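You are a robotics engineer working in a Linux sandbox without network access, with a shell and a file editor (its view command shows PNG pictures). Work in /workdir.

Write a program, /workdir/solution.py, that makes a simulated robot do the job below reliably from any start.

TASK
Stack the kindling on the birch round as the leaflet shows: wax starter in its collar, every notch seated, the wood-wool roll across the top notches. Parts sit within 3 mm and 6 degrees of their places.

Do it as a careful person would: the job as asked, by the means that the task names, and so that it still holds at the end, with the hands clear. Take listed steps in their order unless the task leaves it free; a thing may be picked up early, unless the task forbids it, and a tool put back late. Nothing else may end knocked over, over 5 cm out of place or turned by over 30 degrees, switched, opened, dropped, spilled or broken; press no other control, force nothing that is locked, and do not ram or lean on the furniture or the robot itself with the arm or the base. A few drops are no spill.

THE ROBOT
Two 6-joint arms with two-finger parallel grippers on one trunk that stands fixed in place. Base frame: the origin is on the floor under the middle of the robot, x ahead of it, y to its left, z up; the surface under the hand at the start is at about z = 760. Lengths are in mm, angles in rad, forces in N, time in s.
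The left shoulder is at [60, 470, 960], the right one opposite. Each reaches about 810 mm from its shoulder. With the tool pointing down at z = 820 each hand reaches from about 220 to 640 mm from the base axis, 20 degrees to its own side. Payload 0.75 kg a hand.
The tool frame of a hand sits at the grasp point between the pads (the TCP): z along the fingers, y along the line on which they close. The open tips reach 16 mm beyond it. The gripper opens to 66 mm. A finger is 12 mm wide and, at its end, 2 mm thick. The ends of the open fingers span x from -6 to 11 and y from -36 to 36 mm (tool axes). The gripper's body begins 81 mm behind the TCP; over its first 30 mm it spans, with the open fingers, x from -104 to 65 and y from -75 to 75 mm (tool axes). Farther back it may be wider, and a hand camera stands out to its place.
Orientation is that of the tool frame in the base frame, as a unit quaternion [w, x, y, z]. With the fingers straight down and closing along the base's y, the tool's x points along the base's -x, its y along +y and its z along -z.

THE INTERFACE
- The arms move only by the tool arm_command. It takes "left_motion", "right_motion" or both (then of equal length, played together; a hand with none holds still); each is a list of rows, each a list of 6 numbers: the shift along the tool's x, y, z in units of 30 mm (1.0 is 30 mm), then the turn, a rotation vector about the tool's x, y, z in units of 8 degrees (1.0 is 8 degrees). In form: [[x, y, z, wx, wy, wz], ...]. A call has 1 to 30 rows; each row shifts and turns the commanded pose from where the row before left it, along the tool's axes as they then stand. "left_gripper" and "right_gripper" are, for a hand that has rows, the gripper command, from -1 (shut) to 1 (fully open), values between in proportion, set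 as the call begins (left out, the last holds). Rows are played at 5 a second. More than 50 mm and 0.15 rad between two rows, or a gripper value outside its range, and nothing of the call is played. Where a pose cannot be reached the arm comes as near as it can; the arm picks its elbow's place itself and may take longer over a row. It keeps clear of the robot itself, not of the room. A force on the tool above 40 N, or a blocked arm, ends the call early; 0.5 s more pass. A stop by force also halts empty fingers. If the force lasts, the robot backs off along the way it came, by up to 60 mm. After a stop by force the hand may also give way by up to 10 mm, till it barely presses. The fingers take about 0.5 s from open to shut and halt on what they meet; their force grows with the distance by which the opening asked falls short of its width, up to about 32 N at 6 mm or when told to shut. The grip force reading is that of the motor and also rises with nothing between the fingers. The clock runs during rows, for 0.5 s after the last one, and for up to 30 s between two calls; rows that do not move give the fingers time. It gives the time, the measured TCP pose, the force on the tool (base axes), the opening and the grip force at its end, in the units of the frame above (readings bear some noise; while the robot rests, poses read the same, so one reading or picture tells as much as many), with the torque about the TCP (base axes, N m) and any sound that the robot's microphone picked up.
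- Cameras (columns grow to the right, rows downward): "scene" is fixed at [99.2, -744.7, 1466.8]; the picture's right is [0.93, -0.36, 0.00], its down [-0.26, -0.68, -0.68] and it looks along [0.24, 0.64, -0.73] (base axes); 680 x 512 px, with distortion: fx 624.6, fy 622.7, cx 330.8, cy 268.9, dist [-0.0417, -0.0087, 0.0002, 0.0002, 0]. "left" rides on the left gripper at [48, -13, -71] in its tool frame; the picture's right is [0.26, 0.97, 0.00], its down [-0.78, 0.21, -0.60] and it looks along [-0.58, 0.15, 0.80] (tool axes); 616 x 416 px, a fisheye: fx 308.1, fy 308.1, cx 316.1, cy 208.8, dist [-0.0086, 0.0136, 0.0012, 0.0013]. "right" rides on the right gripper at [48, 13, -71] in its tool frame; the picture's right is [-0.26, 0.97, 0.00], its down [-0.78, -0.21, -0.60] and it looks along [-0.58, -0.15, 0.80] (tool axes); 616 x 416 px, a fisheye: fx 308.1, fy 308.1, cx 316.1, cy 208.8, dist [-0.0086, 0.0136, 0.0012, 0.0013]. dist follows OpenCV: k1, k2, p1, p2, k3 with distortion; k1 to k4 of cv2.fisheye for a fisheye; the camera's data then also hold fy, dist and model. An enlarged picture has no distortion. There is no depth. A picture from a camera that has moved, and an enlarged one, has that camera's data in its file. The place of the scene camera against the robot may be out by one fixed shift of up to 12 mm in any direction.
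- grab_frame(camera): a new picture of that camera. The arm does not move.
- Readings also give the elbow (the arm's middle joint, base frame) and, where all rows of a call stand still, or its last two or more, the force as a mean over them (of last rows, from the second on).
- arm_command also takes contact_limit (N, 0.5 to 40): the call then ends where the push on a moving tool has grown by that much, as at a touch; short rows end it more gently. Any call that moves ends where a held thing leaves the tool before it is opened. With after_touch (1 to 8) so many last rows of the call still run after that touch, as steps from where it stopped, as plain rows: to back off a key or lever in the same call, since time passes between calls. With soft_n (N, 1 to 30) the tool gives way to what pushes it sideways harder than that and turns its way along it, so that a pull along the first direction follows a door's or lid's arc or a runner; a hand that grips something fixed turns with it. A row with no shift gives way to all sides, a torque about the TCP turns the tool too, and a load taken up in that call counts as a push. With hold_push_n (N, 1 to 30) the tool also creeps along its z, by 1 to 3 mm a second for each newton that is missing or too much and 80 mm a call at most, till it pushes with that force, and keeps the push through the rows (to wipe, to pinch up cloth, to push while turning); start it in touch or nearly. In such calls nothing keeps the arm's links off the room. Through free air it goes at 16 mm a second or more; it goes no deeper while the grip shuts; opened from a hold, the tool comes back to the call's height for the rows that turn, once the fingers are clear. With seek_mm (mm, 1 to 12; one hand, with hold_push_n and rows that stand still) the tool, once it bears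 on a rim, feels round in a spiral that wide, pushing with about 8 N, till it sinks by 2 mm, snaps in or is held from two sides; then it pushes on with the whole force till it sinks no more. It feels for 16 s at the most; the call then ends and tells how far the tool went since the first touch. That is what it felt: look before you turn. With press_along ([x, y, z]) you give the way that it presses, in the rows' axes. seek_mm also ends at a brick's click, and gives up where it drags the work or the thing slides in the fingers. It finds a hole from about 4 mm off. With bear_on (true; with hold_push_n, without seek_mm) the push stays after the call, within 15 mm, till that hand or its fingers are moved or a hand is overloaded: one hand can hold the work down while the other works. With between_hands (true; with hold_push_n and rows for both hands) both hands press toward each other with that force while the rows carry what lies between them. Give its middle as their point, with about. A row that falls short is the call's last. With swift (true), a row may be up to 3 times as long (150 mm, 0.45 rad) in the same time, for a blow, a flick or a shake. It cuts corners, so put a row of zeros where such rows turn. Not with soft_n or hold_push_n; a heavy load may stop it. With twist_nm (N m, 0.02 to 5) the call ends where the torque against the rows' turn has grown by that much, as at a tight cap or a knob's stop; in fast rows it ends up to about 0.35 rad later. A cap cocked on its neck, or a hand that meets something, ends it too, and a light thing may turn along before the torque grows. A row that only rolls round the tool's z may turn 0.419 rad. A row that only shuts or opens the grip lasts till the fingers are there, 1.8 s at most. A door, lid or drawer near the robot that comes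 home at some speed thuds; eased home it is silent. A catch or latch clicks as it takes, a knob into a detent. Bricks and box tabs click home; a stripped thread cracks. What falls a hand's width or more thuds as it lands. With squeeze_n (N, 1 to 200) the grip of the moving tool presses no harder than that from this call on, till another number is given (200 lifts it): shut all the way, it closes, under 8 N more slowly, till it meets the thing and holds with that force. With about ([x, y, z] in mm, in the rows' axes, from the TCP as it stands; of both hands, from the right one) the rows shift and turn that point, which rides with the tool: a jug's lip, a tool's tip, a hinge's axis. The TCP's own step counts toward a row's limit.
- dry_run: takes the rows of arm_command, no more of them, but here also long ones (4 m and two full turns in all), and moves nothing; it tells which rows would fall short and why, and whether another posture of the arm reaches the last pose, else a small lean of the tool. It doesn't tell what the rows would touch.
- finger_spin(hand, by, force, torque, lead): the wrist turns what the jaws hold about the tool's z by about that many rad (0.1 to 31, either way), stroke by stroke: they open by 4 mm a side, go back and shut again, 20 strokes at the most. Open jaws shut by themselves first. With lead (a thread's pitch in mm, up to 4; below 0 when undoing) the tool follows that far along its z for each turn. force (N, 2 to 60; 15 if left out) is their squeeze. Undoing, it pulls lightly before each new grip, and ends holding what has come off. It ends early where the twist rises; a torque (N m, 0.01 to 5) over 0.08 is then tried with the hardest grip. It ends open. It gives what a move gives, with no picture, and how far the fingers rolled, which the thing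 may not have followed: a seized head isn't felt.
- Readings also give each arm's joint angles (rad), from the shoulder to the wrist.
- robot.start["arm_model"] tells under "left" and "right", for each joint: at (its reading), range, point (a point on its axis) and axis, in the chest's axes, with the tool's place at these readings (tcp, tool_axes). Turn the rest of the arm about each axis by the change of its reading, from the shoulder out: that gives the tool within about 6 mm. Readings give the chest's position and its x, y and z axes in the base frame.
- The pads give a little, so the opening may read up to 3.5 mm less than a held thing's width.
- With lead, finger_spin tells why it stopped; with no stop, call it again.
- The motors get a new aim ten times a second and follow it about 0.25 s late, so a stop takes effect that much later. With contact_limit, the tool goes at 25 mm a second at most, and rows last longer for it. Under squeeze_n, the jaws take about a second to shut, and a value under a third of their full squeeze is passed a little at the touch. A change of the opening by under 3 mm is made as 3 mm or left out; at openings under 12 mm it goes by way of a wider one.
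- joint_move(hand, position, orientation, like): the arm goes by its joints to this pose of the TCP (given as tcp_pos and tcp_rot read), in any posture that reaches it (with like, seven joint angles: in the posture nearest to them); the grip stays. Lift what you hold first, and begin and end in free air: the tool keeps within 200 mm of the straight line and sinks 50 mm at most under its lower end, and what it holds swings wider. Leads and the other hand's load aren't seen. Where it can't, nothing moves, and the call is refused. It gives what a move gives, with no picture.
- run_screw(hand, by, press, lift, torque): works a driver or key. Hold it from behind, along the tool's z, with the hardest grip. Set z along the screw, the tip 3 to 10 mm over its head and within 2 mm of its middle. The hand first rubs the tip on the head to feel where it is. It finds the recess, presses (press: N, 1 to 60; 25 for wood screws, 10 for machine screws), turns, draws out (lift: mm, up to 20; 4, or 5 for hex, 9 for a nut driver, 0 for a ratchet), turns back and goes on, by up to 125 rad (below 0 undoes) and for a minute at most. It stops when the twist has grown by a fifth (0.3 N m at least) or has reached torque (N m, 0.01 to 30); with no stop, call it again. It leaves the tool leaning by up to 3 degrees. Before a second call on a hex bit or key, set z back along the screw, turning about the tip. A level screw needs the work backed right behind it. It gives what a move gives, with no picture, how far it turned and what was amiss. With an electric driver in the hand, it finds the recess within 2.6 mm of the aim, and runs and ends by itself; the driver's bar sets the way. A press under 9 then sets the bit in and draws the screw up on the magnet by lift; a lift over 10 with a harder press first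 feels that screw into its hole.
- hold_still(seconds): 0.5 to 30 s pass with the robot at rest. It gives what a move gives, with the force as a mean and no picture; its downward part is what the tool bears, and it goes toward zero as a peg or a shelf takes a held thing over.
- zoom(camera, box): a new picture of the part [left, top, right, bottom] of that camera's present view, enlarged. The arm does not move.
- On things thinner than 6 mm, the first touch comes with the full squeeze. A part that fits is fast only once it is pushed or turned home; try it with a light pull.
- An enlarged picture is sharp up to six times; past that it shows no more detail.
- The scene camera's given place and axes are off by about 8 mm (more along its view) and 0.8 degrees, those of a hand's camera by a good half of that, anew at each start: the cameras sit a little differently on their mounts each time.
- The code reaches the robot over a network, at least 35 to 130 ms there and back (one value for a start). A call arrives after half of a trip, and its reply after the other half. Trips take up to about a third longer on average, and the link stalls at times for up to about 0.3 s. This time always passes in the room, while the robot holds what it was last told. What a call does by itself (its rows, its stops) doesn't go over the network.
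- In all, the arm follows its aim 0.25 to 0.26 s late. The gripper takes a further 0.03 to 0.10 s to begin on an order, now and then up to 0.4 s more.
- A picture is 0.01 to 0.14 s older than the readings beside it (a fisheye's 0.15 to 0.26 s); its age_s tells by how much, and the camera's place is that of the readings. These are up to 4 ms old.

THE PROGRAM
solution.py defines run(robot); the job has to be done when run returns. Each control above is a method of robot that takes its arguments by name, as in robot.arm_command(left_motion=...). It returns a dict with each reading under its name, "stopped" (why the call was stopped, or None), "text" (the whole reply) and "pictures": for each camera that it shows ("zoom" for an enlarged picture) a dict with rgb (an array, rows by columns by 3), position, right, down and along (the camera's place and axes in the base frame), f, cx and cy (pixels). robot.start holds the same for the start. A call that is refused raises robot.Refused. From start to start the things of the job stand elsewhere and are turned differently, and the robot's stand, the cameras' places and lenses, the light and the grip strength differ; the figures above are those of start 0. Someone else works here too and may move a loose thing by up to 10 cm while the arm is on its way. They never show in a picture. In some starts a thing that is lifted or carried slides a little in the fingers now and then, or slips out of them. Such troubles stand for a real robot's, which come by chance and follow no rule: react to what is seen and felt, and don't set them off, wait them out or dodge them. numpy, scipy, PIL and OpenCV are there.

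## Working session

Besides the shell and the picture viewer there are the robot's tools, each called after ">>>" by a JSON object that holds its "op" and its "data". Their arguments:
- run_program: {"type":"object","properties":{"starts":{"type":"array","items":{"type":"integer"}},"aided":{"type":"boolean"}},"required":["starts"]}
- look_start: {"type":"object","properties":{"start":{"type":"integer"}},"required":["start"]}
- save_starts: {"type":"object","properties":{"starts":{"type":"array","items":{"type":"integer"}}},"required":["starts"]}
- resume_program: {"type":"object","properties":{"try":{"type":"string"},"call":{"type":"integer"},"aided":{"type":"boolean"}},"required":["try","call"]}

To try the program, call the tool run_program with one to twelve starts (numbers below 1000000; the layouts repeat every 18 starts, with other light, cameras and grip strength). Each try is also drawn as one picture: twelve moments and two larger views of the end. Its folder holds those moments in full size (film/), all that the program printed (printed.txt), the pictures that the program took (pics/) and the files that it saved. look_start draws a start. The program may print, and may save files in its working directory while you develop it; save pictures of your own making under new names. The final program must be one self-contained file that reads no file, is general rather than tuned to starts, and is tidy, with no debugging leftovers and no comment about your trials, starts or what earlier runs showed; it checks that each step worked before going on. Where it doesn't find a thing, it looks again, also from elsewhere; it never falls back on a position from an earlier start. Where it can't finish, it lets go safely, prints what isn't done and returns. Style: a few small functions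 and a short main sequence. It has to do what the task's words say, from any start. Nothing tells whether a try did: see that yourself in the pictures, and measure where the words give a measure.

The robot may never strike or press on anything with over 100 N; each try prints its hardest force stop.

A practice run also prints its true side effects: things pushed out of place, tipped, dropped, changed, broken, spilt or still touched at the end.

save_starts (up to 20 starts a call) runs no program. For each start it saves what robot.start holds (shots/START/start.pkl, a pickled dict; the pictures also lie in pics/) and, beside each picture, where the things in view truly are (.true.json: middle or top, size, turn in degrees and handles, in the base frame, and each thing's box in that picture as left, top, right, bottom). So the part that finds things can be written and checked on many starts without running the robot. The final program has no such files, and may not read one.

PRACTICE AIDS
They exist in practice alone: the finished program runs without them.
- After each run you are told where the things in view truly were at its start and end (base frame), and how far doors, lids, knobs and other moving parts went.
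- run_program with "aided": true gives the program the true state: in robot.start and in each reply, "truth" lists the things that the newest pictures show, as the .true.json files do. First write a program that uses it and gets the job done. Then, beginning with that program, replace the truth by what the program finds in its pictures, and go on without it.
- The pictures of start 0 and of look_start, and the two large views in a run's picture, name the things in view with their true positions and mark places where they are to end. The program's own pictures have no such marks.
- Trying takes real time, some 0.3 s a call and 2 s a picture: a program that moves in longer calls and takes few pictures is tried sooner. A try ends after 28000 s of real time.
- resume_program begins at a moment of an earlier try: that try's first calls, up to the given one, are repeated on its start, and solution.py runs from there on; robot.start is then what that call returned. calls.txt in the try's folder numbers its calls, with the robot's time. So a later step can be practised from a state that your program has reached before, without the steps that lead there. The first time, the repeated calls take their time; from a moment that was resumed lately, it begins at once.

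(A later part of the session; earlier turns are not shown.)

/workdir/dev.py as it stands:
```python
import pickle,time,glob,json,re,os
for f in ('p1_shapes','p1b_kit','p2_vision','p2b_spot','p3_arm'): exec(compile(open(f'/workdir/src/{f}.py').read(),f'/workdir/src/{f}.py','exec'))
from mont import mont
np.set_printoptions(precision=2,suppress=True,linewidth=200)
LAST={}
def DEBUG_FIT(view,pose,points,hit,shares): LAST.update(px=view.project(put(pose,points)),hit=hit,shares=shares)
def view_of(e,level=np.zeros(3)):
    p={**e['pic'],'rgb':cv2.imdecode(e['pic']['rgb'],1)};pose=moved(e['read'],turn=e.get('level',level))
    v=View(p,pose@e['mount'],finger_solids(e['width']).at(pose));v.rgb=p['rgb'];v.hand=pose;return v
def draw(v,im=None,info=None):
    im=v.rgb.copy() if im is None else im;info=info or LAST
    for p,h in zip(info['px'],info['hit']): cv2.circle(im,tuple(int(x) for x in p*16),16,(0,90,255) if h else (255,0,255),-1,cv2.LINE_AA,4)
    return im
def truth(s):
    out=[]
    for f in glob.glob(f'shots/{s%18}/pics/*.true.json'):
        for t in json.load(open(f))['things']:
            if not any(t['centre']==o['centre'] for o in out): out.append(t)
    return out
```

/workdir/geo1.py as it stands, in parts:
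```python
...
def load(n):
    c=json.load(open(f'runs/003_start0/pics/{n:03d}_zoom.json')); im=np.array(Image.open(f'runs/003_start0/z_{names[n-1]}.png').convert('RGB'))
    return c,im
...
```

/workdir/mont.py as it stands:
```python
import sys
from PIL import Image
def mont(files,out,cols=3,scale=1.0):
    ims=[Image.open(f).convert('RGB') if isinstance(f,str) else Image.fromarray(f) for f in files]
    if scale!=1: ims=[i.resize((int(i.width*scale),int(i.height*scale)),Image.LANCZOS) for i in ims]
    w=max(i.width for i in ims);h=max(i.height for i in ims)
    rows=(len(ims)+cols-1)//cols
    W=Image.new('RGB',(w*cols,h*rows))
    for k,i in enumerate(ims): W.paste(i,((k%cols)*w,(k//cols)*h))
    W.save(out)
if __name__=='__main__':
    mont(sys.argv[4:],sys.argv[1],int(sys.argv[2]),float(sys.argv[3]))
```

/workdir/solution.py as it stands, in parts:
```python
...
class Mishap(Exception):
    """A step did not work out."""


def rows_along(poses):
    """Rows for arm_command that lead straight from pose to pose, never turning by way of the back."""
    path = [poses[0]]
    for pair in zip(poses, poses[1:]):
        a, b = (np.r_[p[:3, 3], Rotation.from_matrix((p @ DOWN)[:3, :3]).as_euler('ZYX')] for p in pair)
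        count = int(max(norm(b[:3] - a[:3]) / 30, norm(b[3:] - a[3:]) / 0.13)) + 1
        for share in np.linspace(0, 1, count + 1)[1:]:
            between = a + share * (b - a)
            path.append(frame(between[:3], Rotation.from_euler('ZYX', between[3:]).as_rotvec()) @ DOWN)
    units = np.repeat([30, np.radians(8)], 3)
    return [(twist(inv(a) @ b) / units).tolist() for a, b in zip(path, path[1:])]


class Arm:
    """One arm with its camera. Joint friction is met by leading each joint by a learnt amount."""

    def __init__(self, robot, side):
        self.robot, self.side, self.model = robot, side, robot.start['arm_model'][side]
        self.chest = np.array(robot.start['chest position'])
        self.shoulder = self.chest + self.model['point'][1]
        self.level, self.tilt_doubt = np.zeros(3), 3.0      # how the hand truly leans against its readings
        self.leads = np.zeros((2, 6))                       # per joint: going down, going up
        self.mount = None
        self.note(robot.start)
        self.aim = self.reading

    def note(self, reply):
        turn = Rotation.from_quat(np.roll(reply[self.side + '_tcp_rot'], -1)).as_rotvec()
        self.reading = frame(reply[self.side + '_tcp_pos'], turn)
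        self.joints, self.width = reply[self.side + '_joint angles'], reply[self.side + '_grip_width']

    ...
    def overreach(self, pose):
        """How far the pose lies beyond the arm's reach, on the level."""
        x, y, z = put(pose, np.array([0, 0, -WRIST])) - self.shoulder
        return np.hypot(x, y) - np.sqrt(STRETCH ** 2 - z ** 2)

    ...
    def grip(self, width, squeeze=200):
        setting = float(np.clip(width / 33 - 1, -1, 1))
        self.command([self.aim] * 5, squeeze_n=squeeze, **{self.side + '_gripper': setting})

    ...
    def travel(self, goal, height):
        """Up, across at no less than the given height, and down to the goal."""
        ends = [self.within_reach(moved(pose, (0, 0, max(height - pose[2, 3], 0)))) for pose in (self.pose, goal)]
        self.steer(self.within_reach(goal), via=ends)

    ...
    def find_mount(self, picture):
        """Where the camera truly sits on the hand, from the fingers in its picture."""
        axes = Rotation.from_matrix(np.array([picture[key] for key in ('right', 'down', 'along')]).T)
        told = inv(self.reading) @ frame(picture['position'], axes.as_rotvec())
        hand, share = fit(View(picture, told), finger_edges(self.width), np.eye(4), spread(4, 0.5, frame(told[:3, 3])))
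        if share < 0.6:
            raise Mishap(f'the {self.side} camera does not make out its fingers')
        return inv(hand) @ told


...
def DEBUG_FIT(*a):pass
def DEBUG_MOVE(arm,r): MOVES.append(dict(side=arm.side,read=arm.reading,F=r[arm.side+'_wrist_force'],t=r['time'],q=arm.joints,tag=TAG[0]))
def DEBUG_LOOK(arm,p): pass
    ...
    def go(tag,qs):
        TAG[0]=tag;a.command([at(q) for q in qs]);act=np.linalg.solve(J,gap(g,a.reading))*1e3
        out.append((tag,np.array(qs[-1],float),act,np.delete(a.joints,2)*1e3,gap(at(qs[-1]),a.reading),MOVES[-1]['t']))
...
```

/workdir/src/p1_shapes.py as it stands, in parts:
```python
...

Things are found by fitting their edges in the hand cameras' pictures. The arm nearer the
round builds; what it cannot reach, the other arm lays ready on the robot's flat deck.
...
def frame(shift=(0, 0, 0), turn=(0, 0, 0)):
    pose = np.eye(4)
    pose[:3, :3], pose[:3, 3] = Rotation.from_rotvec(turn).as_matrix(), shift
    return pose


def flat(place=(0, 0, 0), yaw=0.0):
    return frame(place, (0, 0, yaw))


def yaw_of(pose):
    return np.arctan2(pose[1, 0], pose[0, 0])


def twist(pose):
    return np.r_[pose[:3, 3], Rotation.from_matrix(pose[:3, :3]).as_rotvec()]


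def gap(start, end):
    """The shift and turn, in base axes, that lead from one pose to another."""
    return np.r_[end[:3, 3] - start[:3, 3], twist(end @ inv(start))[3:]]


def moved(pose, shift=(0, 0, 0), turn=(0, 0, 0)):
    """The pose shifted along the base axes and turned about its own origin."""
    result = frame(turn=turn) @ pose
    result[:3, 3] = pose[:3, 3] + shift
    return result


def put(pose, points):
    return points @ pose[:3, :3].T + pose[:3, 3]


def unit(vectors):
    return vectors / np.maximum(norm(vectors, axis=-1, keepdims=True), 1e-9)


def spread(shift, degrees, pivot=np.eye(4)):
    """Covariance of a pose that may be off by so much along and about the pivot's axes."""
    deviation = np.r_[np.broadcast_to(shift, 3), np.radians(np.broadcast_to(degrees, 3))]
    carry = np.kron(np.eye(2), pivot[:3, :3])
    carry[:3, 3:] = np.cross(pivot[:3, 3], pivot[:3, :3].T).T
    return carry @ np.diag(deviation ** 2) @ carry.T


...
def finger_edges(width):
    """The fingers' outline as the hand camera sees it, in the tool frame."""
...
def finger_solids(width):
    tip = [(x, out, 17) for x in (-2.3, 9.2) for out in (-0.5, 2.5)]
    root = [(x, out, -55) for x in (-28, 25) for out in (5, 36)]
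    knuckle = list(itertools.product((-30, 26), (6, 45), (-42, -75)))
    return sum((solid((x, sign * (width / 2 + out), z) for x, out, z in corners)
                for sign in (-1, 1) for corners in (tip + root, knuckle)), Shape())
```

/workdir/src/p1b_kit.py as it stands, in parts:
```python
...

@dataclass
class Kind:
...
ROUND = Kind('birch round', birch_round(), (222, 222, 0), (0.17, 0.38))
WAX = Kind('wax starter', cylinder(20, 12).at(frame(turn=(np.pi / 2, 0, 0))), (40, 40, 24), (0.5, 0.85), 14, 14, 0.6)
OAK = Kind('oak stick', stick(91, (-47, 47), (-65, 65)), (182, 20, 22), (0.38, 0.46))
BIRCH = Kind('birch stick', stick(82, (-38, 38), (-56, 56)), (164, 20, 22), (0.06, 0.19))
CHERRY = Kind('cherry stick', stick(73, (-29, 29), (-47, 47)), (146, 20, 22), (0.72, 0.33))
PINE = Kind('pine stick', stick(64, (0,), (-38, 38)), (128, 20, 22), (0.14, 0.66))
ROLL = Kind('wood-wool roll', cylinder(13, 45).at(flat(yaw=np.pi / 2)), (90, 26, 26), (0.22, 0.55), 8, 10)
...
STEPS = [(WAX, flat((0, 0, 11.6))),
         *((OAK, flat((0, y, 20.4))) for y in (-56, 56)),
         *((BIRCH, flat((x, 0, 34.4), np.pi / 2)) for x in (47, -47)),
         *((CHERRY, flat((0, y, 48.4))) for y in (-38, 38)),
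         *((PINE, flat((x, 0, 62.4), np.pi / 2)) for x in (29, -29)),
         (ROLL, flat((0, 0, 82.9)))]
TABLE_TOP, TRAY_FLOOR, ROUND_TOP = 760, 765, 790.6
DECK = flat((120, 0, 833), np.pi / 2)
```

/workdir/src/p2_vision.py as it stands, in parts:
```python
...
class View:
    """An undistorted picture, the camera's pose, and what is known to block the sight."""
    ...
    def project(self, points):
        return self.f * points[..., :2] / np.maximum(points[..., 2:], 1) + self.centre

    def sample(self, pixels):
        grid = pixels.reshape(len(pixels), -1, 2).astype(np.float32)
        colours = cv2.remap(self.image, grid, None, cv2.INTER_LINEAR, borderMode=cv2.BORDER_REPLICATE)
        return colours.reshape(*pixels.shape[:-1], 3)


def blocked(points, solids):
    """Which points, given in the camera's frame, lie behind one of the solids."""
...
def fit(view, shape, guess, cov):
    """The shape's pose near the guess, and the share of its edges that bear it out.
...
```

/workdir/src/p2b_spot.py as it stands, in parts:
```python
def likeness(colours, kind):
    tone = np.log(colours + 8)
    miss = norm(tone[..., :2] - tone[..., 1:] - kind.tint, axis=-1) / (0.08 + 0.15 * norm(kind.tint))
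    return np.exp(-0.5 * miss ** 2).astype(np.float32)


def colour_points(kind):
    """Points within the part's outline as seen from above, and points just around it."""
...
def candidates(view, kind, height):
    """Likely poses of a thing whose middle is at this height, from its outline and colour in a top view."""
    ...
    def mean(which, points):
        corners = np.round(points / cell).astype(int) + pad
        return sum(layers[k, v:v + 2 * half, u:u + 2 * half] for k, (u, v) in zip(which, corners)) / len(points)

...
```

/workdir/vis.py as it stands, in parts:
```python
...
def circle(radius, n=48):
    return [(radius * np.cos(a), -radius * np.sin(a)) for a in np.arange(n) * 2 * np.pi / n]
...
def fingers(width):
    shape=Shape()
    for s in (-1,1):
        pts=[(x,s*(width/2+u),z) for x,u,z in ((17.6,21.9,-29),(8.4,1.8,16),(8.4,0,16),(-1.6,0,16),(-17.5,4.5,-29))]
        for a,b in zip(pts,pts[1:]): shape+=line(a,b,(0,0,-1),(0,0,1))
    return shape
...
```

View /workdir/pics/m1.png

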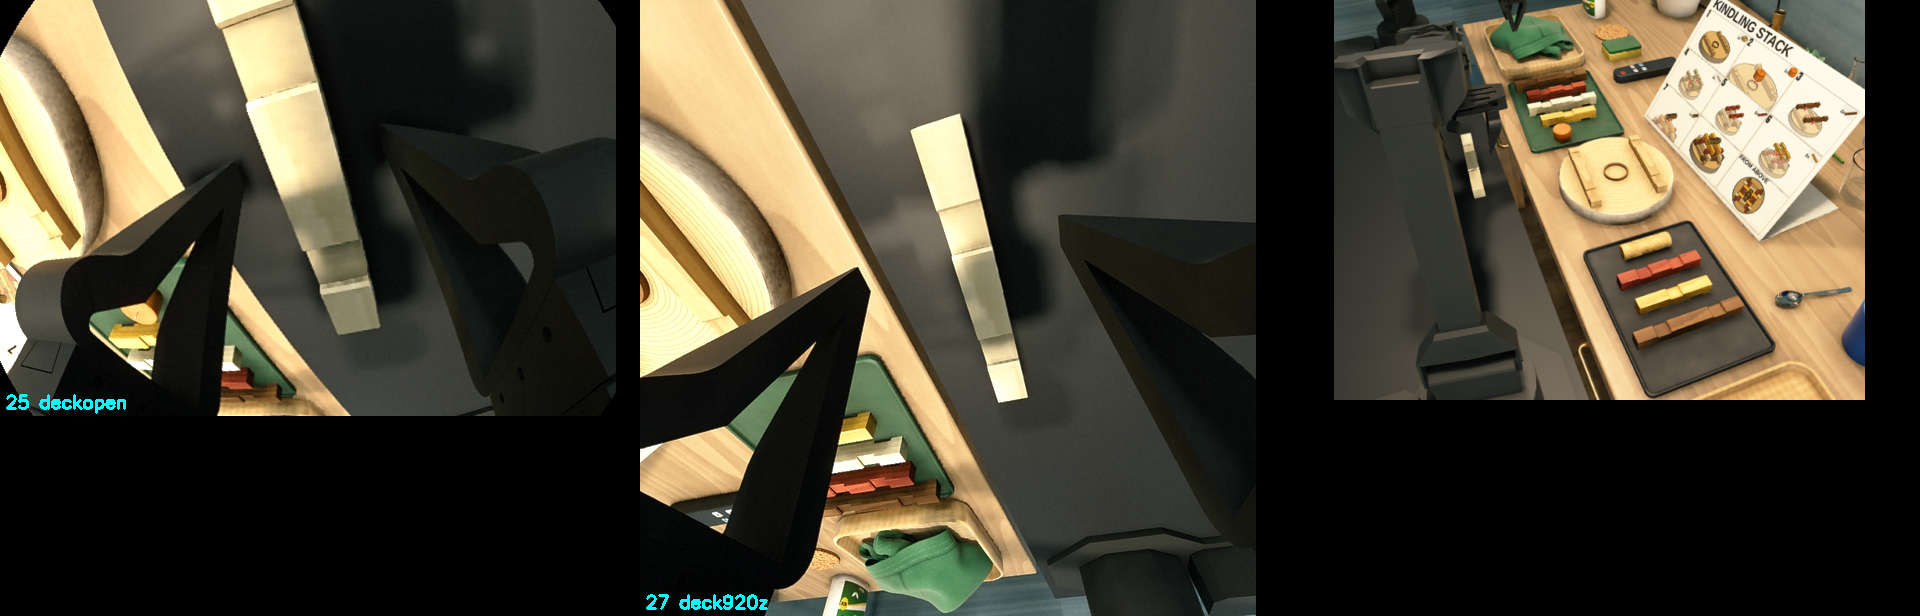

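```bash
cd /workdir/src && cat > p3_arm.py <<'E'


# ---------------------------------------------------------------- the arms

DOWN = frame(turn=(0, np.pi, 0))
WIDE, NARROW = [50, 0, 566, 416], [100, 0, 516, 416]       # zoom boxes
WRIST, STRETCH = 200, 594                                  # wrist to TCP; shoulder to wrist at most
RUN_UP = np.array([16, -45, -30, 16, 16, 16]) / 1000       # per joint, more than its friction holds


class Mishap(Exception):
    """A step did not work out."""


def rows_along(poses):
    """Rows for arm_command that lead straight from pose to pose, never turning by way of the back."""
    path = [poses[0]]
    for pair in zip(poses, poses[1:]):
        a, b = (np.r_[p[:3, 3], Rotation.from_matrix((p @ DOWN)[:3, :3]).as_euler('ZYX')] for p in pair)
        count = int(max(norm(b[:3] - a[:3]) / 32, norm(b[3:] - a[3:]) / 0.13)) + 1
        for between in np.linspace(a, b, count + 1)[1:]:
            path.append(frame(between[:3], Rotation.from_euler('ZYX', between[3:]).as_rotvec()) @ DOWN)
    units = np.repeat([30, np.radians(8)], 3)
    return [(twist(inv(a) @ b) / units).tolist() for a, b in zip(path, path[1:])]


class Arm:
    """One arm with its camera.

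    Friction leaves each joint short of its command, so every move ends with the same short
    run-up; `aim` is where such a move comes to rest under the present command.
    """

    def __init__(self, robot, side):
        self.robot, self.side, self.model = robot, side, robot.start['arm_model'][side]
        self.chest = np.array(robot.start['chest position'])
        self.shoulder = self.chest + self.model['point'][1]
        self.level, self.tilt_doubt = np.zeros(3), 3.0      # how the hand truly leans against its readings
        self.mount = None
        self.note(robot.start)
        self.aim = self.reading

    def note(self, reply):
        turn = Rotation.from_quat(np.roll(reply[self.side + '_tcp_rot'], -1)).as_rotvec()
        self.reading = frame(reply[self.side + '_tcp_pos'], turn)
        self.joints, self.width = reply[self.side + '_joint angles'], reply[self.side + '_grip_width']

    @property
    def pose(self):
        return moved(self.reading, turn=self.level)

    def jacobian(self):
        link, columns = frame(self.chest), []
        for angle, at, point, axis in zip(self.joints, *(np.array(self.model[key]) for key in ('at', 'point', 'axis'))):
            if axis.any():
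                way = link[:3, :3] @ axis
                columns.append(np.r_[np.cross(way, self.reading[:3, 3] - put(link, point)), way])
                link = link @ frame(point, axis * (angle - at)) @ frame(-point)
        return np.array(columns).T

    def heading(self, pose):
        return np.arctan2(pose[1, 3] - self.shoulder[1], pose[0, 3] - self.shoulder[0])

    def overreach(self, pose):
        """How far the pose lies beyond the arm's reach, on the level."""
        x, y, z = put(pose, np.array([0, 0, -WRIST])) - self.shoulder
        return np.hypot(x, y) - np.sqrt(STRETCH ** 2 - z ** 2)

    def within_reach(self, pose):
        return moved(pose, -max(self.overreach(pose), 0) * unit((pose[:3, 3] - self.shoulder) * (1, 1, 0)))

    def command(self, aims, **options):
        rows = rows_along([self.aim, *aims])
        for first in range(0, len(rows), 30):
            reply = self.robot.arm_command(**{self.side + '_motion': rows[first:first + 30]}, **options)
            self.note(reply)
            DEBUG_MOVE(self, reply)
            if reply['stopped']:
                self.aim = self.reading
                raise Mishap(f"the {self.side} arm stopped: {reply['stopped']}")
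        self.aim = aims[-1]

    def grip(self, width, squeeze=200):
        self.command([self.aim] * 2, squeeze_n=squeeze, **{self.side + '_gripper': min(width / 33 - 1, 1.0)})

    def nudge(self, rise):
        """Straight up or down."""
        self.command([moved(self.aim, (0, 0, rise * share)) for share in (0.5, 0.8, 1)])

    def steer(self, goal):
        """A short move in free air."""
        aim, run_up = moved(goal, turn=-self.level), self.jacobian() @ RUN_UP
        trust = 0.6 if norm(gap(self.aim, aim)[:3]) < 5 else 1
        self.command([moved(aim, *np.split(share * run_up, 2)) for share in (1, 1, 0.55, 0.25, 0.08, 0)])
        self.aim = moved(aim, *np.split(trust * gap(aim, self.reading), 2))

    def travel(self, goal, height):
        """Up, across at no less than the given height, and down to the goal."""
        goal = self.within_reach(moved(goal, turn=-self.level))
        start, end = (self.within_reach(moved(p, (0, 0, max(height - p[2, 3], 0)))) for p in (self.aim, goal))
        self.command([start, start, end, goal, goal])

    def look(self, box):
        picture = self.robot.zoom(camera=self.side, box=box)['pictures']['zoom']
        if self.mount is None:
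            self.mount = self.find_mount(picture)
        DEBUG_LOOK(self, picture)
        return View(picture, self.pose @ self.mount, finger_solids(self.width).at(self.pose))

    def find_mount(self, picture):
        """Where the camera truly sits on the hand, from the fingers in its picture."""
        axes = Rotation.from_matrix(np.array([picture[key] for key in ('right', 'down', 'along')]).T)
        told = inv(self.reading) @ frame(picture['position'], axes.as_rotvec())
        hand, share = fit(View(picture, told), finger_edges(self.width), np.eye(4), spread(4, 0.5, frame(told[:3, 3])))
        if share < 0.6:
            raise Mishap(f'the {self.side} camera does not make out its fingers')
        return inv(hand) @ told

    def level_by(self, pose):
        """Learn the hand's lean from a thing seen to stand upright, and give that thing's righted pose."""
        turn = np.cross(pose[:3, 2], (0, 0, 1))
        self.level, self.tilt_doubt = self.level + turn, 1.2
        pivot = self.reading[:3, 3]
        return frame(pivot, turn) @ frame(-pivot) @ pose
E
cat > p4_job.py <<'E'


# ---------------------------------------------------------------- finding things

GOOD = 0.6                  # share of a thing's edges that has to be borne out
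FRONT, BACK = ([(x, y) for y in (480, 280, 80)] for x in (330, 430))


def faced(arm, kind, pose):
    """Of the poses that look alike, the one whose x points away from the arm's shoulder."""
    off = arm.heading(pose) - yaw_of(pose)
    return pose @ flat(yaw=off if kind is WAX else np.pi * np.round(off / np.pi))


def hold(kind, lean=0.0):
    """The hand's pose in the frame of the part that it holds."""
    return frame(turn=(0, -lean, 0)) @ frame((0, 0, kind.bite)) @ DOWN


def best_hold(arm, kind, pose):
    """The most upright hold with which the arm reaches the part, or None."""
    for lean in (0, 0.18, 0.36) if kind in (WAX, ROLL) else (0,):
        if arm.overreach(moved(faced(arm, kind, pose) @ hold(kind, lean), (0, 0, 50))) < 0:
            return hold(kind, lean)
    return None


def vantage(kind, pose, hand):
    """A pose of the hand from which its camera sees the whole thing."""
    return moved(pose @ frame((-5 - kind.size[0] / 4, 0, 0)) @ hand, (0, 0, 100 if kind is ROUND else 75))


def colour_share(view, kind, pose):
    """How much of the thing's top shows in its own colour."""
    points = colour_points(kind)[0]
    seen = put(inv(view.camera) @ pose, np.c_[points, np.full(len(points), 0.4 * kind.size[2])])
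    pixels = view.project(seen)
    shows = (pixels > 0).all(1) & (pixels < view.size).all(1) & ~blocked(seen, view.hidden.at(inv(view.camera)).solids)
    return np.mean(shows * likeness(view.sample(pixels[:, None])[:, 0], kind))


def recognise(arm, view, kind, height, shape=None):
    """The pose of a thing of this kind in the picture, or None."""
    for score, guess in candidates(view, kind, height):
        sight = np.r_[0.04 * (inv(guess) @ view.camera)[:3, 3], 0, 0, 0]
        cov = spread((5, 2.5, 2), (arm.tilt_doubt, arm.tilt_doubt, 2.5)) + np.outer(sight, sight)
        pose, share = fit(view, shape or kind.shape, guess, cov)
        colour = colour_share(view, kind, pose)
        DEBUG_NOTE('recognise', kind.name, score, share, colour, pose)
        if share > 0.7 and colour > 0.25:
            return pose
    return None


def track(arm, view, shape, pose, shift, degrees):
    """A thing's pose in a new picture, after a move that is uncertain by so much."""
    found, share = fit(view, shape, pose, spread(shift, degrees, inv(pose) @ arm.pose) + spread(0.5, 0.2))
    DEBUG_NOTE('track', share, gap(pose, found))
    return found if share > GOOD else None


# ---------------------------------------------------------------- the job

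class Job:
    def __init__(self, robot):
        self.arms = [Arm(robot, 'left'), Arm(robot, 'right')]
        self.builder, self.base = self.arms[0], None        # the round's pose as the builder sees it
        self.stack, self.top = ROUND.shape, DECK[2, 3] + 12
        self.hints = []                                     # (score, kind, pose), as seen from afar

    @property
    def clear(self):
        return self.top + 60

    def park(self, arm):
        home = flat((300, 0.9 * arm.shoulder[1], 990)) @ DOWN
        if norm(gap(arm.pose, home)[:3]) > 60:
            arm.travel(home, 960)

    def send(self, arm, goal):
        """Move one arm about, with the other out of its way."""
        self.park(self.arms[arm is self.arms[0]])
        arm.travel(goal, self.clear)

    def survey(self, kinds, stations):
        self.hints = [hint for hint in self.hints if hint[1] not in kinds]
        for arm in self.arms:
            for x, y in stations:
                self.send(arm, flat((x, np.sign(arm.shoulder[1]) * y, 1000)) @ DOWN)
                view = arm.look(NARROW)
                for kind in kinds:
                    height = ROUND_TOP if kind is ROUND else TRAY_FLOOR + kind.size[2] / 2
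                    self.hints += [(score, kind, pose) for score, pose in candidates(view, kind, height)]
        self.hints.sort(key=lambda hint: -hint[0])

    def forget(self, kind, pose):
        self.hints = [hint for hint in self.hints if hint[1] is not kind or norm(gap(hint[2], pose)[:2]) > 45]

    def arm_for(self, kind, pose):
        """The builder if it reaches the thing, else the other arm, and its hold."""
        nearer = min(self.arms, key=lambda arm: norm(pose[:3, 3] - arm.shoulder))
        for arm in (nearer,) if kind is ROUND else (self.builder, nearer):
            hand = best_hold(arm, kind, pose)
            if hand is not None:
                return arm, hand
        return nearer, hold(kind)

    def inspect(self, kind, pose):
        """Look closely for a thing about here; gives the arm that looked, its hold and the thing's pose."""
        for _ in range(3):
            arm, hand = self.arm_for(kind, pose)
            self.send(arm, vantage(kind, faced(arm, kind, pose), hand))
            if arm.width < 60:
                arm.grip(66)
            found = recognise(arm, arm.look(NARROW), kind, pose[2, 3], self.stack if kind is ROUND else None)
            if found is None:
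                return None
            found = arm.level_by(found)
            near, pose = norm(gap(pose, found)[:2]) < 30, found
            if near and self.arm_for(kind, pose)[0] is arm:
                break
        return arm, self.arm_for(kind, pose)[1], pose if kind is ROUND else faced(arm, kind, pose)

    def find(self, kind, last=None):
        """Look where the thing was last, then wherever something like it shows from afar."""
        if last is not None:
            self.hints.insert(0, (np.inf, kind, last))
        for stations in (None, FRONT, BACK):
            if stations:
                self.survey([kind], stations)
            for _ in range(3):
                hint = next((pose for _, what, pose in self.hints if what is kind), None)
                if hint is not None:
                    self.forget(kind, hint)
                    if found := self.inspect(kind, hint):
                        self.forget(kind, found[2])
                        return found
        raise Mishap(f'no {kind.name} is to be found')

    def find_round(self):
        self.builder, _, pose = self.find(ROUND, self.base)
        self.base = pose @ flat(yaw=np.pi * np.round(((0 if self.base is None else yaw_of(self.base)) - yaw_of(pose)) / np.pi))

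    def pick(self, arm, kind, hand, pose):
        """Take the part; gives its pose in the hand."""
        arm.grip(kind.size[1] + 22)
        arm.steer(moved(pose @ hand, (0, 0, 30)))
        pose = track(arm, arm.look(WIDE), kind.shape, pose, 2.5, 1)
        if pose is None:
            raise Mishap(f'the {kind.name} is no longer where it was')
        pose = arm.level_by(pose)
        arm.steer(moved(pose @ hand, (0, 0, 30)))
        arm.steer(pose @ hand)
        DEBUG_NOTE('grasp error', gap(pose @ hand, arm.pose))
        held = inv(arm.pose) @ pose
        arm.grip(0, kind.squeeze)
        arm.nudge(45)
        DEBUG_NOTE('width', arm.width)
        if abs(arm.width - kind.size[1]) > 4.5:
            raise Mishap(f'the {kind.name} is not in the fingers')
        return inv(hand) @ frame(gap(inv(hand), held)[:3] * (-1, 0, -1))

    def in_hand(self, arm, view, kind, held):
        """Where the part now sits in the fingers."""
        for slide, pivot in ((2.5, 2), (9, 9)):
            pose, share = fit(view, kind.shape, arm.pose @ held, spread((slide, 0.8, 0.7 * slide), (1.5, pivot, 1), inv(held)))
            DEBUG_NOTE('held', share, gap(held, inv(arm.pose) @ pose))
            if share > GOOD:
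                return inv(arm.pose) @ pose
        raise Mishap(f'the {kind.name} is not to be seen in the fingers')

    def let_go(self, arm, kind):
        arm.grip(kind.size[1] + 14)
        arm.nudge(50)

    def relay(self, arm, kind, held):
        """Lay the part on the deck, where both arms reach it."""
        held = self.in_hand(arm, arm.look(WIDE), kind, held)
        spot = faced(arm, kind, DECK @ frame((0, 0, kind.size[2] / 2)))
        self.send(arm, moved(spot @ inv(held), (0, 0, 35)))
        arm.steer(moved(spot @ inv(held), (0, 0, 12)))
        arm.nudge(spot[2, 3] - 2 - (arm.pose @ held)[2, 3])
        DEBUG_NOTE('deck', (arm.pose @ held)[:3, 3])
        self.let_go(arm, kind)
        return spot

    def sight(self, kind, held, shift, degrees):
        """Measure the held part and the stack in one picture; gives the part's pose in the hand."""
        arm = self.builder
        view = arm.look(WIDE)
        held = self.in_hand(arm, view, kind, held)
        view.hidden += kind.shape.at(arm.pose @ held)
        base = track(arm, view, self.stack, self.base, shift, degrees)
        if base is None:
            raise Mishap('the round is no longer where it was')
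        self.base = arm.level_by(base)
        return held

    def seat(self, kind, seat, held):
        """Line the held part up over its seat, press it in and let go."""
        arm = self.builder
        seat = inv(self.base) @ faced(arm, kind, self.base @ seat)

        def above(lift):
            return self.base @ frame((0, 0, lift)) @ seat @ inv(held)

        def misfit():
            """How far the part's ends lie beside and above their places."""
            ends = np.outer((-1, 1), (0.35 * kind.size[0], 0, 0))
            off = put(inv(seat) @ inv(self.base) @ arm.pose @ held, ends) - ends
            DEBUG_NOTE('misfit', off.ravel())
            return abs(off[:, :2]).max(), off[:, 2].max()

        self.send(arm, above(55))
        held = self.sight(kind, held, 3.5, 1.5)
        for _ in range(5):
            arm.steer(above(11))
            held = self.sight(kind, held, 1.2, 0.5)
            for _ in range(6):
                if misfit()[0] < kind.play:
                    break
                arm.steer(above(11))
            arm.nudge(-misfit()[1] - 3)
            held = self.sight(kind, held, 0.8, 0.4)
            beside, high = misfit()
            if beside < 2 and high < 1.5:
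                self.let_go(arm, kind)
                return seat
            arm.nudge(25)
        raise Mishap(f'the {kind.name} does not go into its seat')

    def check(self, kind, seat):
        """See that the part has stayed in its seat, and count it to the stack."""
        arm = self.builder
        view = arm.look(WIDE)
        stack = self.stack + kind.shape.at(seat)
        base = track(arm, view, stack, self.base, 1.5, 0.6)
        if base is None:
            raise Mishap('the stack does not look as it should')
        view.hidden += self.stack.at(base)
        pose, share = fit(view, kind.shape, base @ seat, spread(1.5, 1.5))
        off = twist(inv(base @ seat) @ pose)
        DEBUG_NOTE('check', kind.name, share, off)
        if share < GOOD or norm(off[:3]) > 2.5:
            raise Mishap(f'the {kind.name} has not stayed in its seat')
        self.stack, self.base = stack, arm.level_by(base)
        self.top = max(self.top, (self.base @ seat)[2, 3] + kind.size[2] / 2)

    def add(self, kind, seat):
        arm, hand, pose = self.find(kind)
        held = self.pick(arm, kind, hand, pose)
        if arm is not self.builder:
            arm, hand, pose = self.find(kind, self.relay(arm, kind, held))
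            held = self.pick(arm, kind, hand, pose)
        self.check(kind, self.seat(kind, seat, held))


def run(robot):
    job = Job(robot)
    try:
        for arm in job.arms:
            job.park(arm)
        job.survey([ROUND, WAX, OAK, BIRCH, CHERRY, PINE, ROLL], FRONT)
        job.find_round()
        for kind, seat in STEPS:
            DEBUG_NOTE('STEP', kind.name)
            job.add(kind, seat)
    except Mishap as mishap:
        print(f'Not finished: {mishap}.')
    for arm in job.arms:
        job.park(arm)
E
sed -i 's/^@dataclass$/@dataclass(eq=False)/' p1b_kit.py
cat > dbg.py <<'E'


import pickle, time, traceback
np.set_printoptions(precision=2, suppress=True, linewidth=200)
LOG = []; NOTES = []; STATE = dict(t=0, calls=0, truth=None, t0=time.time(), Fmax=0)
def _fmt(a):
    if isinstance(a, np.ndarray) and a.shape == (4, 4):
        return f'[{a[0,3]:.0f} {a[1,3]:.0f} {a[2,3]:.0f} yaw {np.degrees(yaw_of(a)):.0f} tilt {np.degrees(np.arccos(min(1,a[2,2]))):.1f}]'
    if isinstance(a, np.ndarray) and a.shape == (6,) and STATE.get('twist', 1):
        return '[' + ' '.join('%.1f' % x for x in np.r_[a[:3], np.degrees(a[3:])]) + ']'
    if isinstance(a, np.ndarray): return '[' + ' '.join('%.1f' % x for x in a.ravel()) + ']'
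    return '%.2f' % a if isinstance(a, float) else str(a)
def DEBUG_NOTE(*a):
    STATE['twist'] = a[0] != 'misfit'
    NOTES.append(f"t{STATE['t']:.0f} c{STATE['calls']} p{len(LOG)-1} " + ' '.join(map(_fmt, a)))
def DEBUG_FIT(view, pose, points, hit, shares):
    if LOG and view.camera[2, 3] > 500: LOG[-1]['fits'].append(dict(px=view.project(put(pose, points)).astype('f4'), hit=hit, pose=view.camera @ pose))
def DEBUG_MOVE(arm, r):
    STATE['t'] = r['time']; STATE['F'] = r[arm.side + '_wrist_force']
    if r['stopped'] or 'short' in r['text'].replace('shorts', ''): DEBUG_NOTE('MOVE', r['stopped'], r['text'].split('time:')[0][:200], arm.reading)
    if 'sound' in r['text'] or 'thud' in r['text']: DEBUG_NOTE('SOUND', [l for l in r['text'].split('\n') if 'sound' in l or 'thud' in l])
def DEBUG_LOOK(arm, p):
    LOG.append(dict(side=arm.side, pic={**p, 'rgb': cv2.imencode('.png', p['rgb'])[1]}, read=arm.reading, level=arm.level, mount=arm.mount,
                    width=arm.width, fits=[], truth=STATE['truth'], t=STATE['t'], call=STATE['calls'], F=STATE.get('F')))
class Spy:
    def __init__(self, robot): self.robot, self.start, self.Refused = robot, robot.start, robot.Refused
    def __getattr__(self, name):
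        def call(**k):
            r = getattr(self.robot, name)(**k); STATE['calls'] += 1
            if r.get('truth'): STATE['truth'] = r['truth']
            return r
        return call
_run = run
def run(robot):
    try: _run(Spy(robot))
    except Exception: print(traceback.format_exc()[-900:])
    finally:
        open('notes.txt', 'w').write('\n'.join(NOTES) + '\n'); pickle.dump(LOG, open('log.pkl', 'wb'))
        print('real %.0f s' % (time.time() - STATE['t0']), 'steps', sum(' STEP' in n for n in NOTES), 'mishaps', sum('MISHAP' in n for n in NOTES))
E
cat > ../build.sh <<'E'
#!/bin/bash
cd /workdir/src
if [ "$1" = final ]; then cat p1_shapes.py p1b_kit.py p2_vision.py p2b_spot.py p3_arm.py p4_job.py | grep -v 'DEBUG_' > ../solution.py
else cat p1_shapes.py p1b_kit.py p2_vision.py p2b_spot.py p3_arm.py p4_job.py dbg.py $1 > ../solution.py; fi
cd .. && python -c "import solution" && wc -l solution.py
E
cat > ../show.py <<'E'
import sys,pickle,cv2,numpy as np
from mont import mont
def pics(run,idx,fits=True):
    L=pickle.load(open(f'runs/{run}/log.pkl','rb'));out=[]
    for i in idx:
        e=L[i];im=cv2.imdecode(e['pic']['rgb'],1)
        for f in e.get('fits',[]) if fits else []:
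            for p,h in zip(f['px'],f['hit']): cv2.circle(im,tuple(int(x) for x in p*16),16,(0,90,255) if h else (255,0,255),-1,cv2.LINE_AA,4)
        cv2.putText(im,f'{run} p{i%len(L)} {e["side"]} z{e["read"][2,3]:.0f}',(5,608),0,.6,(0,255,255),2);out.append(im)
    return out
if __name__=='__main__':
    a=sys.argv[1:];fits='-n' not in a;a=[x for x in a if x!='-n']
    mont(sum([pics(r,eval(i),fits) for r,i in zip(a[::2],a[1::2])],[]),'pics/m1.png',3)
E
chmod +x ../build.sh && sed -i "s/('p1_shapes','p1b_kit','p2_vision','p2b_spot','p3_arm')/('p1_shapes','p1b_kit','p2_vision','p2b_spot','p3_arm','p4_job')/" ../dev.py && echo "def DEBUG_NOTE(*a): pass" >> ../dev.py && ../build.sh
```

```text
834 solution.py
```

>>> {"op": "run_program", "data": {"starts": [0,13], "aided": true}}

```text
start 0: the program ran to its end; ended at 124 s after 64 calls; force stops 0; side effects: none; picture: runs/010_start0/film.png
truly, at the start (base frame, mm): birch round middle [388.0, -73.0, 784.0], turned -94.0 degrees; notched oak stick middle [373.0, 317.0, 776.0], turned 177.0 degrees; notched oak stick middle [370.0, -415.0, 776.0], turned -180.0 degrees; notched birch stick middle [370.0, -468.0, 776.0], turned -180.0 degrees; notched birch stick middle [368.0, 211.0, 776.0], turned 177.0 degrees; notched cherry stick middle [371.0, 264.0, 776.0], turned 177.0 degrees; notched cherry stick middle [370.0, -309.0, 776.0], turned -180.0 degrees; notched pine stick middle [370.0, -362.0, 776.0], turned -180.0 degrees; notched pine stick middle [366.0, 158.0, 776.0], turned 177.0 degrees; wax starter middle [333.0, 103.0, 777.0], turned 87.0 degrees; wood-wool roll middle [370.0, -254.0, 779.0], turned 90.0 degrees; green kindling tray middle [368.0, 209.0, 765.0], turned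 -93.0 degrees; black kindling tray middle [370.0, -360.0, 765.0], turned -90.0 degrees; kindling leaflet middle [648.0, -92.0, 893.0], turned -85.0 degrees; teaspoon middle [590.0, -440.0, 767.0], turned 170.0 degrees
truly, at the end (base frame, mm): birch round middle [388.0, -73.0, 784.0], turned -94.0 degrees; notched oak stick middle [373.0, 317.0, 776.0], turned 177.0 degrees; notched oak stick middle [370.0, -415.0, 776.0], turned -180.0 degrees; notched birch stick middle [370.0, -468.0, 776.0], turned -180.0 degrees; notched birch stick middle [368.0, 211.0, 776.0], turned 177.0 degrees; notched cherry stick middle [371.0, 264.0, 776.0], turned 177.0 degrees; notched cherry stick middle [370.0, -309.0, 776.0], turned -180.0 degrees; notched pine stick middle [370.0, -362.0, 776.0], turned -180.0 degrees; notched pine stick middle [366.0, 158.0, 776.0], turned 177.0 degrees; wax starter middle [333.0, 103.0, 777.0], turned 87.0 degrees; wood-wool roll middle [370.0, -254.0, 779.0], turned 90.0 degrees; green shorts middle [393.0, 528.0, 792.0], its own corners (two of the hem, then the upper outer ends) [[400.0, 573.0, 768.0], [394.0, 470.0, 767.0], [382.0, 479.0, 793.0], [348.0, 481.0, 767.0]], the middle of its top edge [403.0, 440.0, 803.0], 27% lying open; black kindling tray middle [370.0, -360.0, 765.0], turned -90.0 degrees; flat shorts basket middle [380.0, 515.0, 775.0], turned 90.0 degrees; green kindling tray middle [368.0, 209.0, 765.0], turned -93.0 degrees; orange t-shirt middle [366.0, -676.0, 803.0], its own corners (two of the hem, then the upper outer ends) [[409.0, -595.0, 768.0], [436.0, -762.0, 778.0], [383.0, -740.0, 767.0], [366.0, -641.0, 767.0]], the middle of its top edge [308.0, -763.0, 773.0], 19% lying open
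truly, parts that move: remote power key slides from 0 (shut) to 2 (open) mm: -0 at the start, -0 to -0 on the way, -0 at the end; left table drawer slides from 0 (shut) to 330 (open) mm: 0 at the start, 0 to 0 on the way, 0 at the end; remote louder key slides from 0 (shut) to 2 (open) mm: -0 at the start, -0 to -0 on the way, -0 at the end; remote channel key slides from 0 (shut) to 2 (open) mm: -0 at the start, -0 to -0 on the way, -0 at the end
Not finished: no wax starter is to be found.
real 105 s steps 1 mishaps 0

start 13: the program ran to its end; ended at 148 s after 87 calls; force stops 0; side effects: kindling oak0 is still touched; picture: runs/010_start13/film.png
truly, at the start (base frame, mm): birch round middle [373.0, 213.0, 784.0], turned -90.0 degrees; notched oak stick middle [374.0, 615.0, 776.0], turned -176.0 degrees; notched oak stick middle [370.0, -115.0, 776.0], turned -180.0 degrees; notched birch stick middle [370.0, -168.0, 776.0], turned -180.0 degrees; notched birch stick middle [382.0, 510.0, 776.0], turned -176.0 degrees; notched cherry stick middle [378.0, 562.0, 776.0], turned -176.0 degrees; notched cherry stick middle [370.0, -9.0, 776.0], turned 180.0 degrees; notched pine stick middle [370.0, -62.0, 776.0], turned -180.0 degrees; notched pine stick middle [386.0, 457.0, 776.0], turned -176.0 degrees; wax starter middle [360.0, 399.0, 777.0], turned 94.0 degrees; wood-wool roll middle [370.0, 46.0, 779.0], turned 90.0 degrees; black kindling tray middle [370.0, -60.0, 765.0], turned -90.0 degrees; right table drawer middle [410.0, -100.0, 650.0], slid to 0.0 (shut 0.0, open 330.0); teaspoon middle [590.0, -140.0, 767.0], turned 170.0 degrees; green kindling tray middle [382.0, 508.0, 765.0], turned -86.0 degrees; kindling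 leaflet middle [657.0, 183.0, 893.0], turned -90.0 degrees
truly, at the end (base frame, mm): birch round middle [373.0, 213.0, 784.0], turned -90.0 degrees; notched oak stick middle [300.0, 426.0, 980.0], turned 178.0 degrees; notched oak stick middle [375.0, 156.0, 811.0], turned 0.0 degrees; notched birch stick middle [370.0, -168.0, 776.0], turned -180.0 degrees; notched birch stick middle [382.0, 509.0, 776.0], turned -176.0 degrees; notched cherry stick middle [378.0, 562.0, 776.0], turned -176.0 degrees; notched cherry stick middle [370.0, -9.0, 776.0], turned -180.0 degrees; notched pine stick middle [370.0, -62.0, 776.0], turned -180.0 degrees; notched pine stick middle [386.0, 457.0, 776.0], turned -176.0 degrees; wax starter middle [374.0, 213.0, 802.0], turned 70.0 degrees; wood-wool roll middle [370.0, 46.0, 779.0], turned 90.0 degrees; orange t-shirt middle [366.0, -376.0, 803.0], its own corners (two of the hem, then the upper outer ends) [[409.0, -295.0, 768.0], [435.0, -463.0, 778.0], [382.0, -441.0, 767.0], [365.0, -341.0, 767.0]], the middle of its top edge [308.0, -464.0, 773.0], 19% lying open; flat t-shirt basket middle [380.0, -365.0, 775.0], turned 90.0 degrees; green kindling tray middle [382.0, 508.0, 765.0], turned -86.0 degrees; mug middle [600.0, -420.0, 807.0], turned -70.0 degrees; left table drawer middle [410.0, 600.0, 650.0], slid to 0.0 (shut 0.0, open 330.0)
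truly, parts that move: right table drawer slides from 0 (shut) to 330 (open) mm: 0 at the start, 0 to 0 on the way, 0 at the end; left table drawer slides from 0 (shut) to 330 (open) mm: 0 at the start, 0 to 0 on the way, 0 at the end; remote power key slides from 0 (shut) to 2 (open) mm: -0 at the start, -0 to -0 on the way, -0 at the end; remote louder key slides from 0 (shut) to 2 (open) mm: -0 at the start, -0 to -0 on the way, -0 at the end
Not finished: the round is no longer where it was.
real 140 s steps 3 mishaps 0
```

```bash
cd /workdir && cut -c1-150 runs/010_start0/notes.txt | head -24; echo; cut -c1-150 runs/010_start13/notes.txt
```

```text
t36 c17 p6 recognise birch round 0.96669793 0.88 0.691253 [392 -62 790 yaw -0 tilt 2.4]
t36 c17 p6 STEP wax starter
t40 c19 p7 recognise wax starter 1.3109671 0.69 0.76099616 [331 110 775 yaw 0 tilt 1.1]
t40 c19 p7 recognise wax starter 0.7450485 0.51 0.5413835 [433 324 773 yaw 0 tilt 0.1]
t40 c19 p7 recognise wax starter 0.68981194 0.57 0.6383996 [386 294 776 yaw 0 tilt 0.1]
t40 c19 p7 recognise wax starter 0.6827008 0.51 0.7401867 [359 306 774 yaw 0 tilt 0.2]
t43 c21 p8 recognise wax starter 0.85379237 0.84 0.08357477 [386 -68 783 yaw -0 tilt 0.3]
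t43 c21 p8 recognise wax starter 0.6239067 0.73 0.13273461 [591 -51 780 yaw 0 tilt 0.3]
t43 c21 p8 recognise wax starter 0.59756374 0.51 0.2279275 [461 -120 778 yaw 0 tilt 0.5]
t43 c21 p8 recognise wax starter 0.558112 0.26 0.073991895 [579 -208 775 yaw 0 tilt 0.2]
t48 c23 p9 recognise wax starter 0.8276221 0.63 0.3634231 [470 -767 788 yaw 0 tilt 0.4]
t48 c23 p9 recognise wax starter 0.7135606 0.28 0.41548848 [344 -634 767 yaw -0 tilt 0.6]
t48 c23 p9 recognise wax starter 0.712976 0.40 0.41305813 [394 -599 769 yaw 0 tilt 0.1]
t48 c23 p9 recognise wax starter 0.67812175 0.20 0.44682822 [342 -655 776 yaw 0 tilt 0.1]
t75 c39 p16 recognise wax starter 1.2121236 0.54 0.52512187 [331 111 775 yaw -0 tilt 1.0]
t75 c39 p16 recognise wax starter 0.7192461 0.40 0.5366959 [383 290 784 yaw 0 tilt 0.2]
t75 c39 p16 recognise wax starter 0.6839688 0.39 0.36582366 [325 296 780 yaw 0 tilt 0.5]
t75 c39 p16 recognise wax starter 0.63865095 0.43 0.52376646 [431 322 776 yaw 0 tilt 0.3]
t78 c41 p17 recognise wax starter 0.8940028 0.75 0.04238413 [392 -63 773 yaw 0 tilt 0.3]
t78 c41 p17 recognise wax starter 0.61993957 0.43 0.18752207 [454 -116 788 yaw -0 tilt 0.1]
t78 c41 p17 recognise wax starter 0.60207367 0.21 0.025551334 [350 -116 774 yaw 0 tilt 0.3]
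t78 c41 p17 recognise wax starter 0.59959316 0.44 0.10194679 [335 -80 769 yaw 0 tilt 0.2]
t84 c43 p18 recognise wax starter 0.8120154 0.38 0.35696006 [478 -784 781 yaw 0 tilt 0.2]
t84 c43 p18 recognise wax starter 0.70010704 0.23 0.39175537 [341 -632 788 yaw -0 tilt 0.4]

t40 c18 p6 recognise birch round 0.94753146 0.91 0.42819715 [368 214 789 yaw 3 tilt 1.8]
t40 c18 p6 STEP wax starter
t43 c20 p7 recognise wax starter 1.085873 0.99 0.3029503 [361 397 775 yaw 0 tilt 1.3]
t46 c23 p8 track 0.97 [0.9 1.5 0.5 0.0 -0.4 0.0]
t50 c25 p8 grasp error [-0.4 -1.2 0.7 -0.0 -0.3 -0.1]
t53 c27 p8 width 38.90
t56 c29 p9 held 0.91 [-2.9 0.2 -1.5 -0.1 -0.4 0.0]
t56 c29 p9 track 0.92 [-0.4 -2.8 0.5 -0.6 1.4 0.1]
t59 c31 p10 held 0.90 [0.2 -0.1 -0.2 -0.0 0.3 0.0]
t59 c31 p10 track 0.89 [1.0 0.4 0.1 0.3 -0.0 0.2]
t59 c31 p10 misfit [-3.3 0.8 9.6 -3.3 0.6 9.4]
t61 c32 p10 misfit [-0.1 -0.2 10.3 -0.1 -0.2 10.3]
t61 c32 p10 misfit [-0.1 -0.2 10.3 -0.1 -0.2 10.3]
t62 c34 p11 held 0.90 [0.2 0.0 -0.2 -0.1 0.2 0.0]
t62 c34 p11 track 0.65 [-0.1 -0.5 0.1 0.2 0.0 0.1]
t62 c34 p11 misfit [0.1 0.5 -1.1 0.1 0.4 -1.2]
t65 c37 p12 track 0.87 [-1.0 -0.0 1.7 -0.4 0.0 -0.3]
t65 c37 p12 check wax starter 0.91 [0.0 0.0 -0.9 -0.2 0.6 0.0]
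t65 c37 p12 STEP oak stick
t72 c40 p13 recognise oak stick 1.1926712 0.95 0.8491785 [372 -116 776 yaw 0 tilt 0.8]
t76 c43 p14 track 0.97 [-0.7 -0.6 -2.2 -2.2 -0.8 0.2]
t79 c45 p14 grasp error [1.9 -0.2 0.2 0.0 -0.1 0.1]
t82 c47 p14 width 19.20
t82 c48 p15 held 0.87 [-0.7 -0.2 -2.8 -0.7 0.3 0.1]
t89 c51 p15 deck [120.1 0.8 845.1]
t102 c57 p16 recognise oak stick 1.2267044 0.97 0.7991457 [117 3 843 yaw -88 tilt 1.3]
t106 c60 p17 track 0.96 [-0.8 0.2 -0.1 -0.4 -0.7 -0.2]
t110 c62 p17 grasp error [1.7 -1.1 0.2 0.2 0.2 -0.1]
t112 c64 p17 width 18.90
t116 c66 p18 held 0.93 [-0.6 -0.1 -1.3 -0.0 -0.0 -0.2]
t116 c66 p18 track 0.80 [-3.6 -0.9 -1.8 0.3 0.3 -0.4]
t118 c68 p19 held 0.89 [-0.0 -0.0 -0.0 0.2 0.1 -0.0]
t118 c68 p19 track 0.76 [0.5 1.0 0.2 0.1 -0.0 0.3]
t118 c68 p19 misfit [-2.5 -1.1 11.8 -2.5 -1.4 11.4]
t121 c69 p19 misfit [0.5 0.1 9.9 0.5 -0.2 9.9]
t121 c69 p19 misfit [0.5 0.1 9.9 0.5 -0.2 9.9]
t122 c71 p20 held 0.80 [-0.0 -0.0 -0.1 -0.2 0.4 -0.0]
t122 c71 p20 track 0.83 [0.2 -0.0 0.2 -0.1 -0.1 0.0]
t122 c71 p20 misfit [1.0 -0.1 1.2 1.0 -0.7 0.2]
t124 c74 p21 track 0.77 [-0.6 -0.7 1.5 0.4 0.1 -0.2]
t124 c74 p21 check oak stick 0.92 [1.1 -0.2 0.9 -0.6 0.4 0.0]
t124 c74 p21 STEP oak stick
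t131 c77 p22 recognise oak stick 1.0830555 0.95 0.8384164 [377 616 777 yaw 8 tilt 2.0]
t134 c80 p23 track 0.97 [0.5 -1.2 0.1 -0.2 -0.0 0.3]
t138 c82 p23 grasp error [0.2 1.3 -0.4 -0.1 -0.1 -0.0]
t141 c84 p23 width 19.20
t144 c86 p24 held 0.95 [-0.6 -0.1 -1.3 -1.0 0.1 -0.0]
t144 c86 p24 track 0.59 [2.9 -0.5 -1.3 0.2 1.5 0.6]
```

```bash
cd /workdir && python show.py 010_start0 "[7,16]" 010_start13 "[10,11,17,19,20,21,24]"
```

```text
(no output)
```

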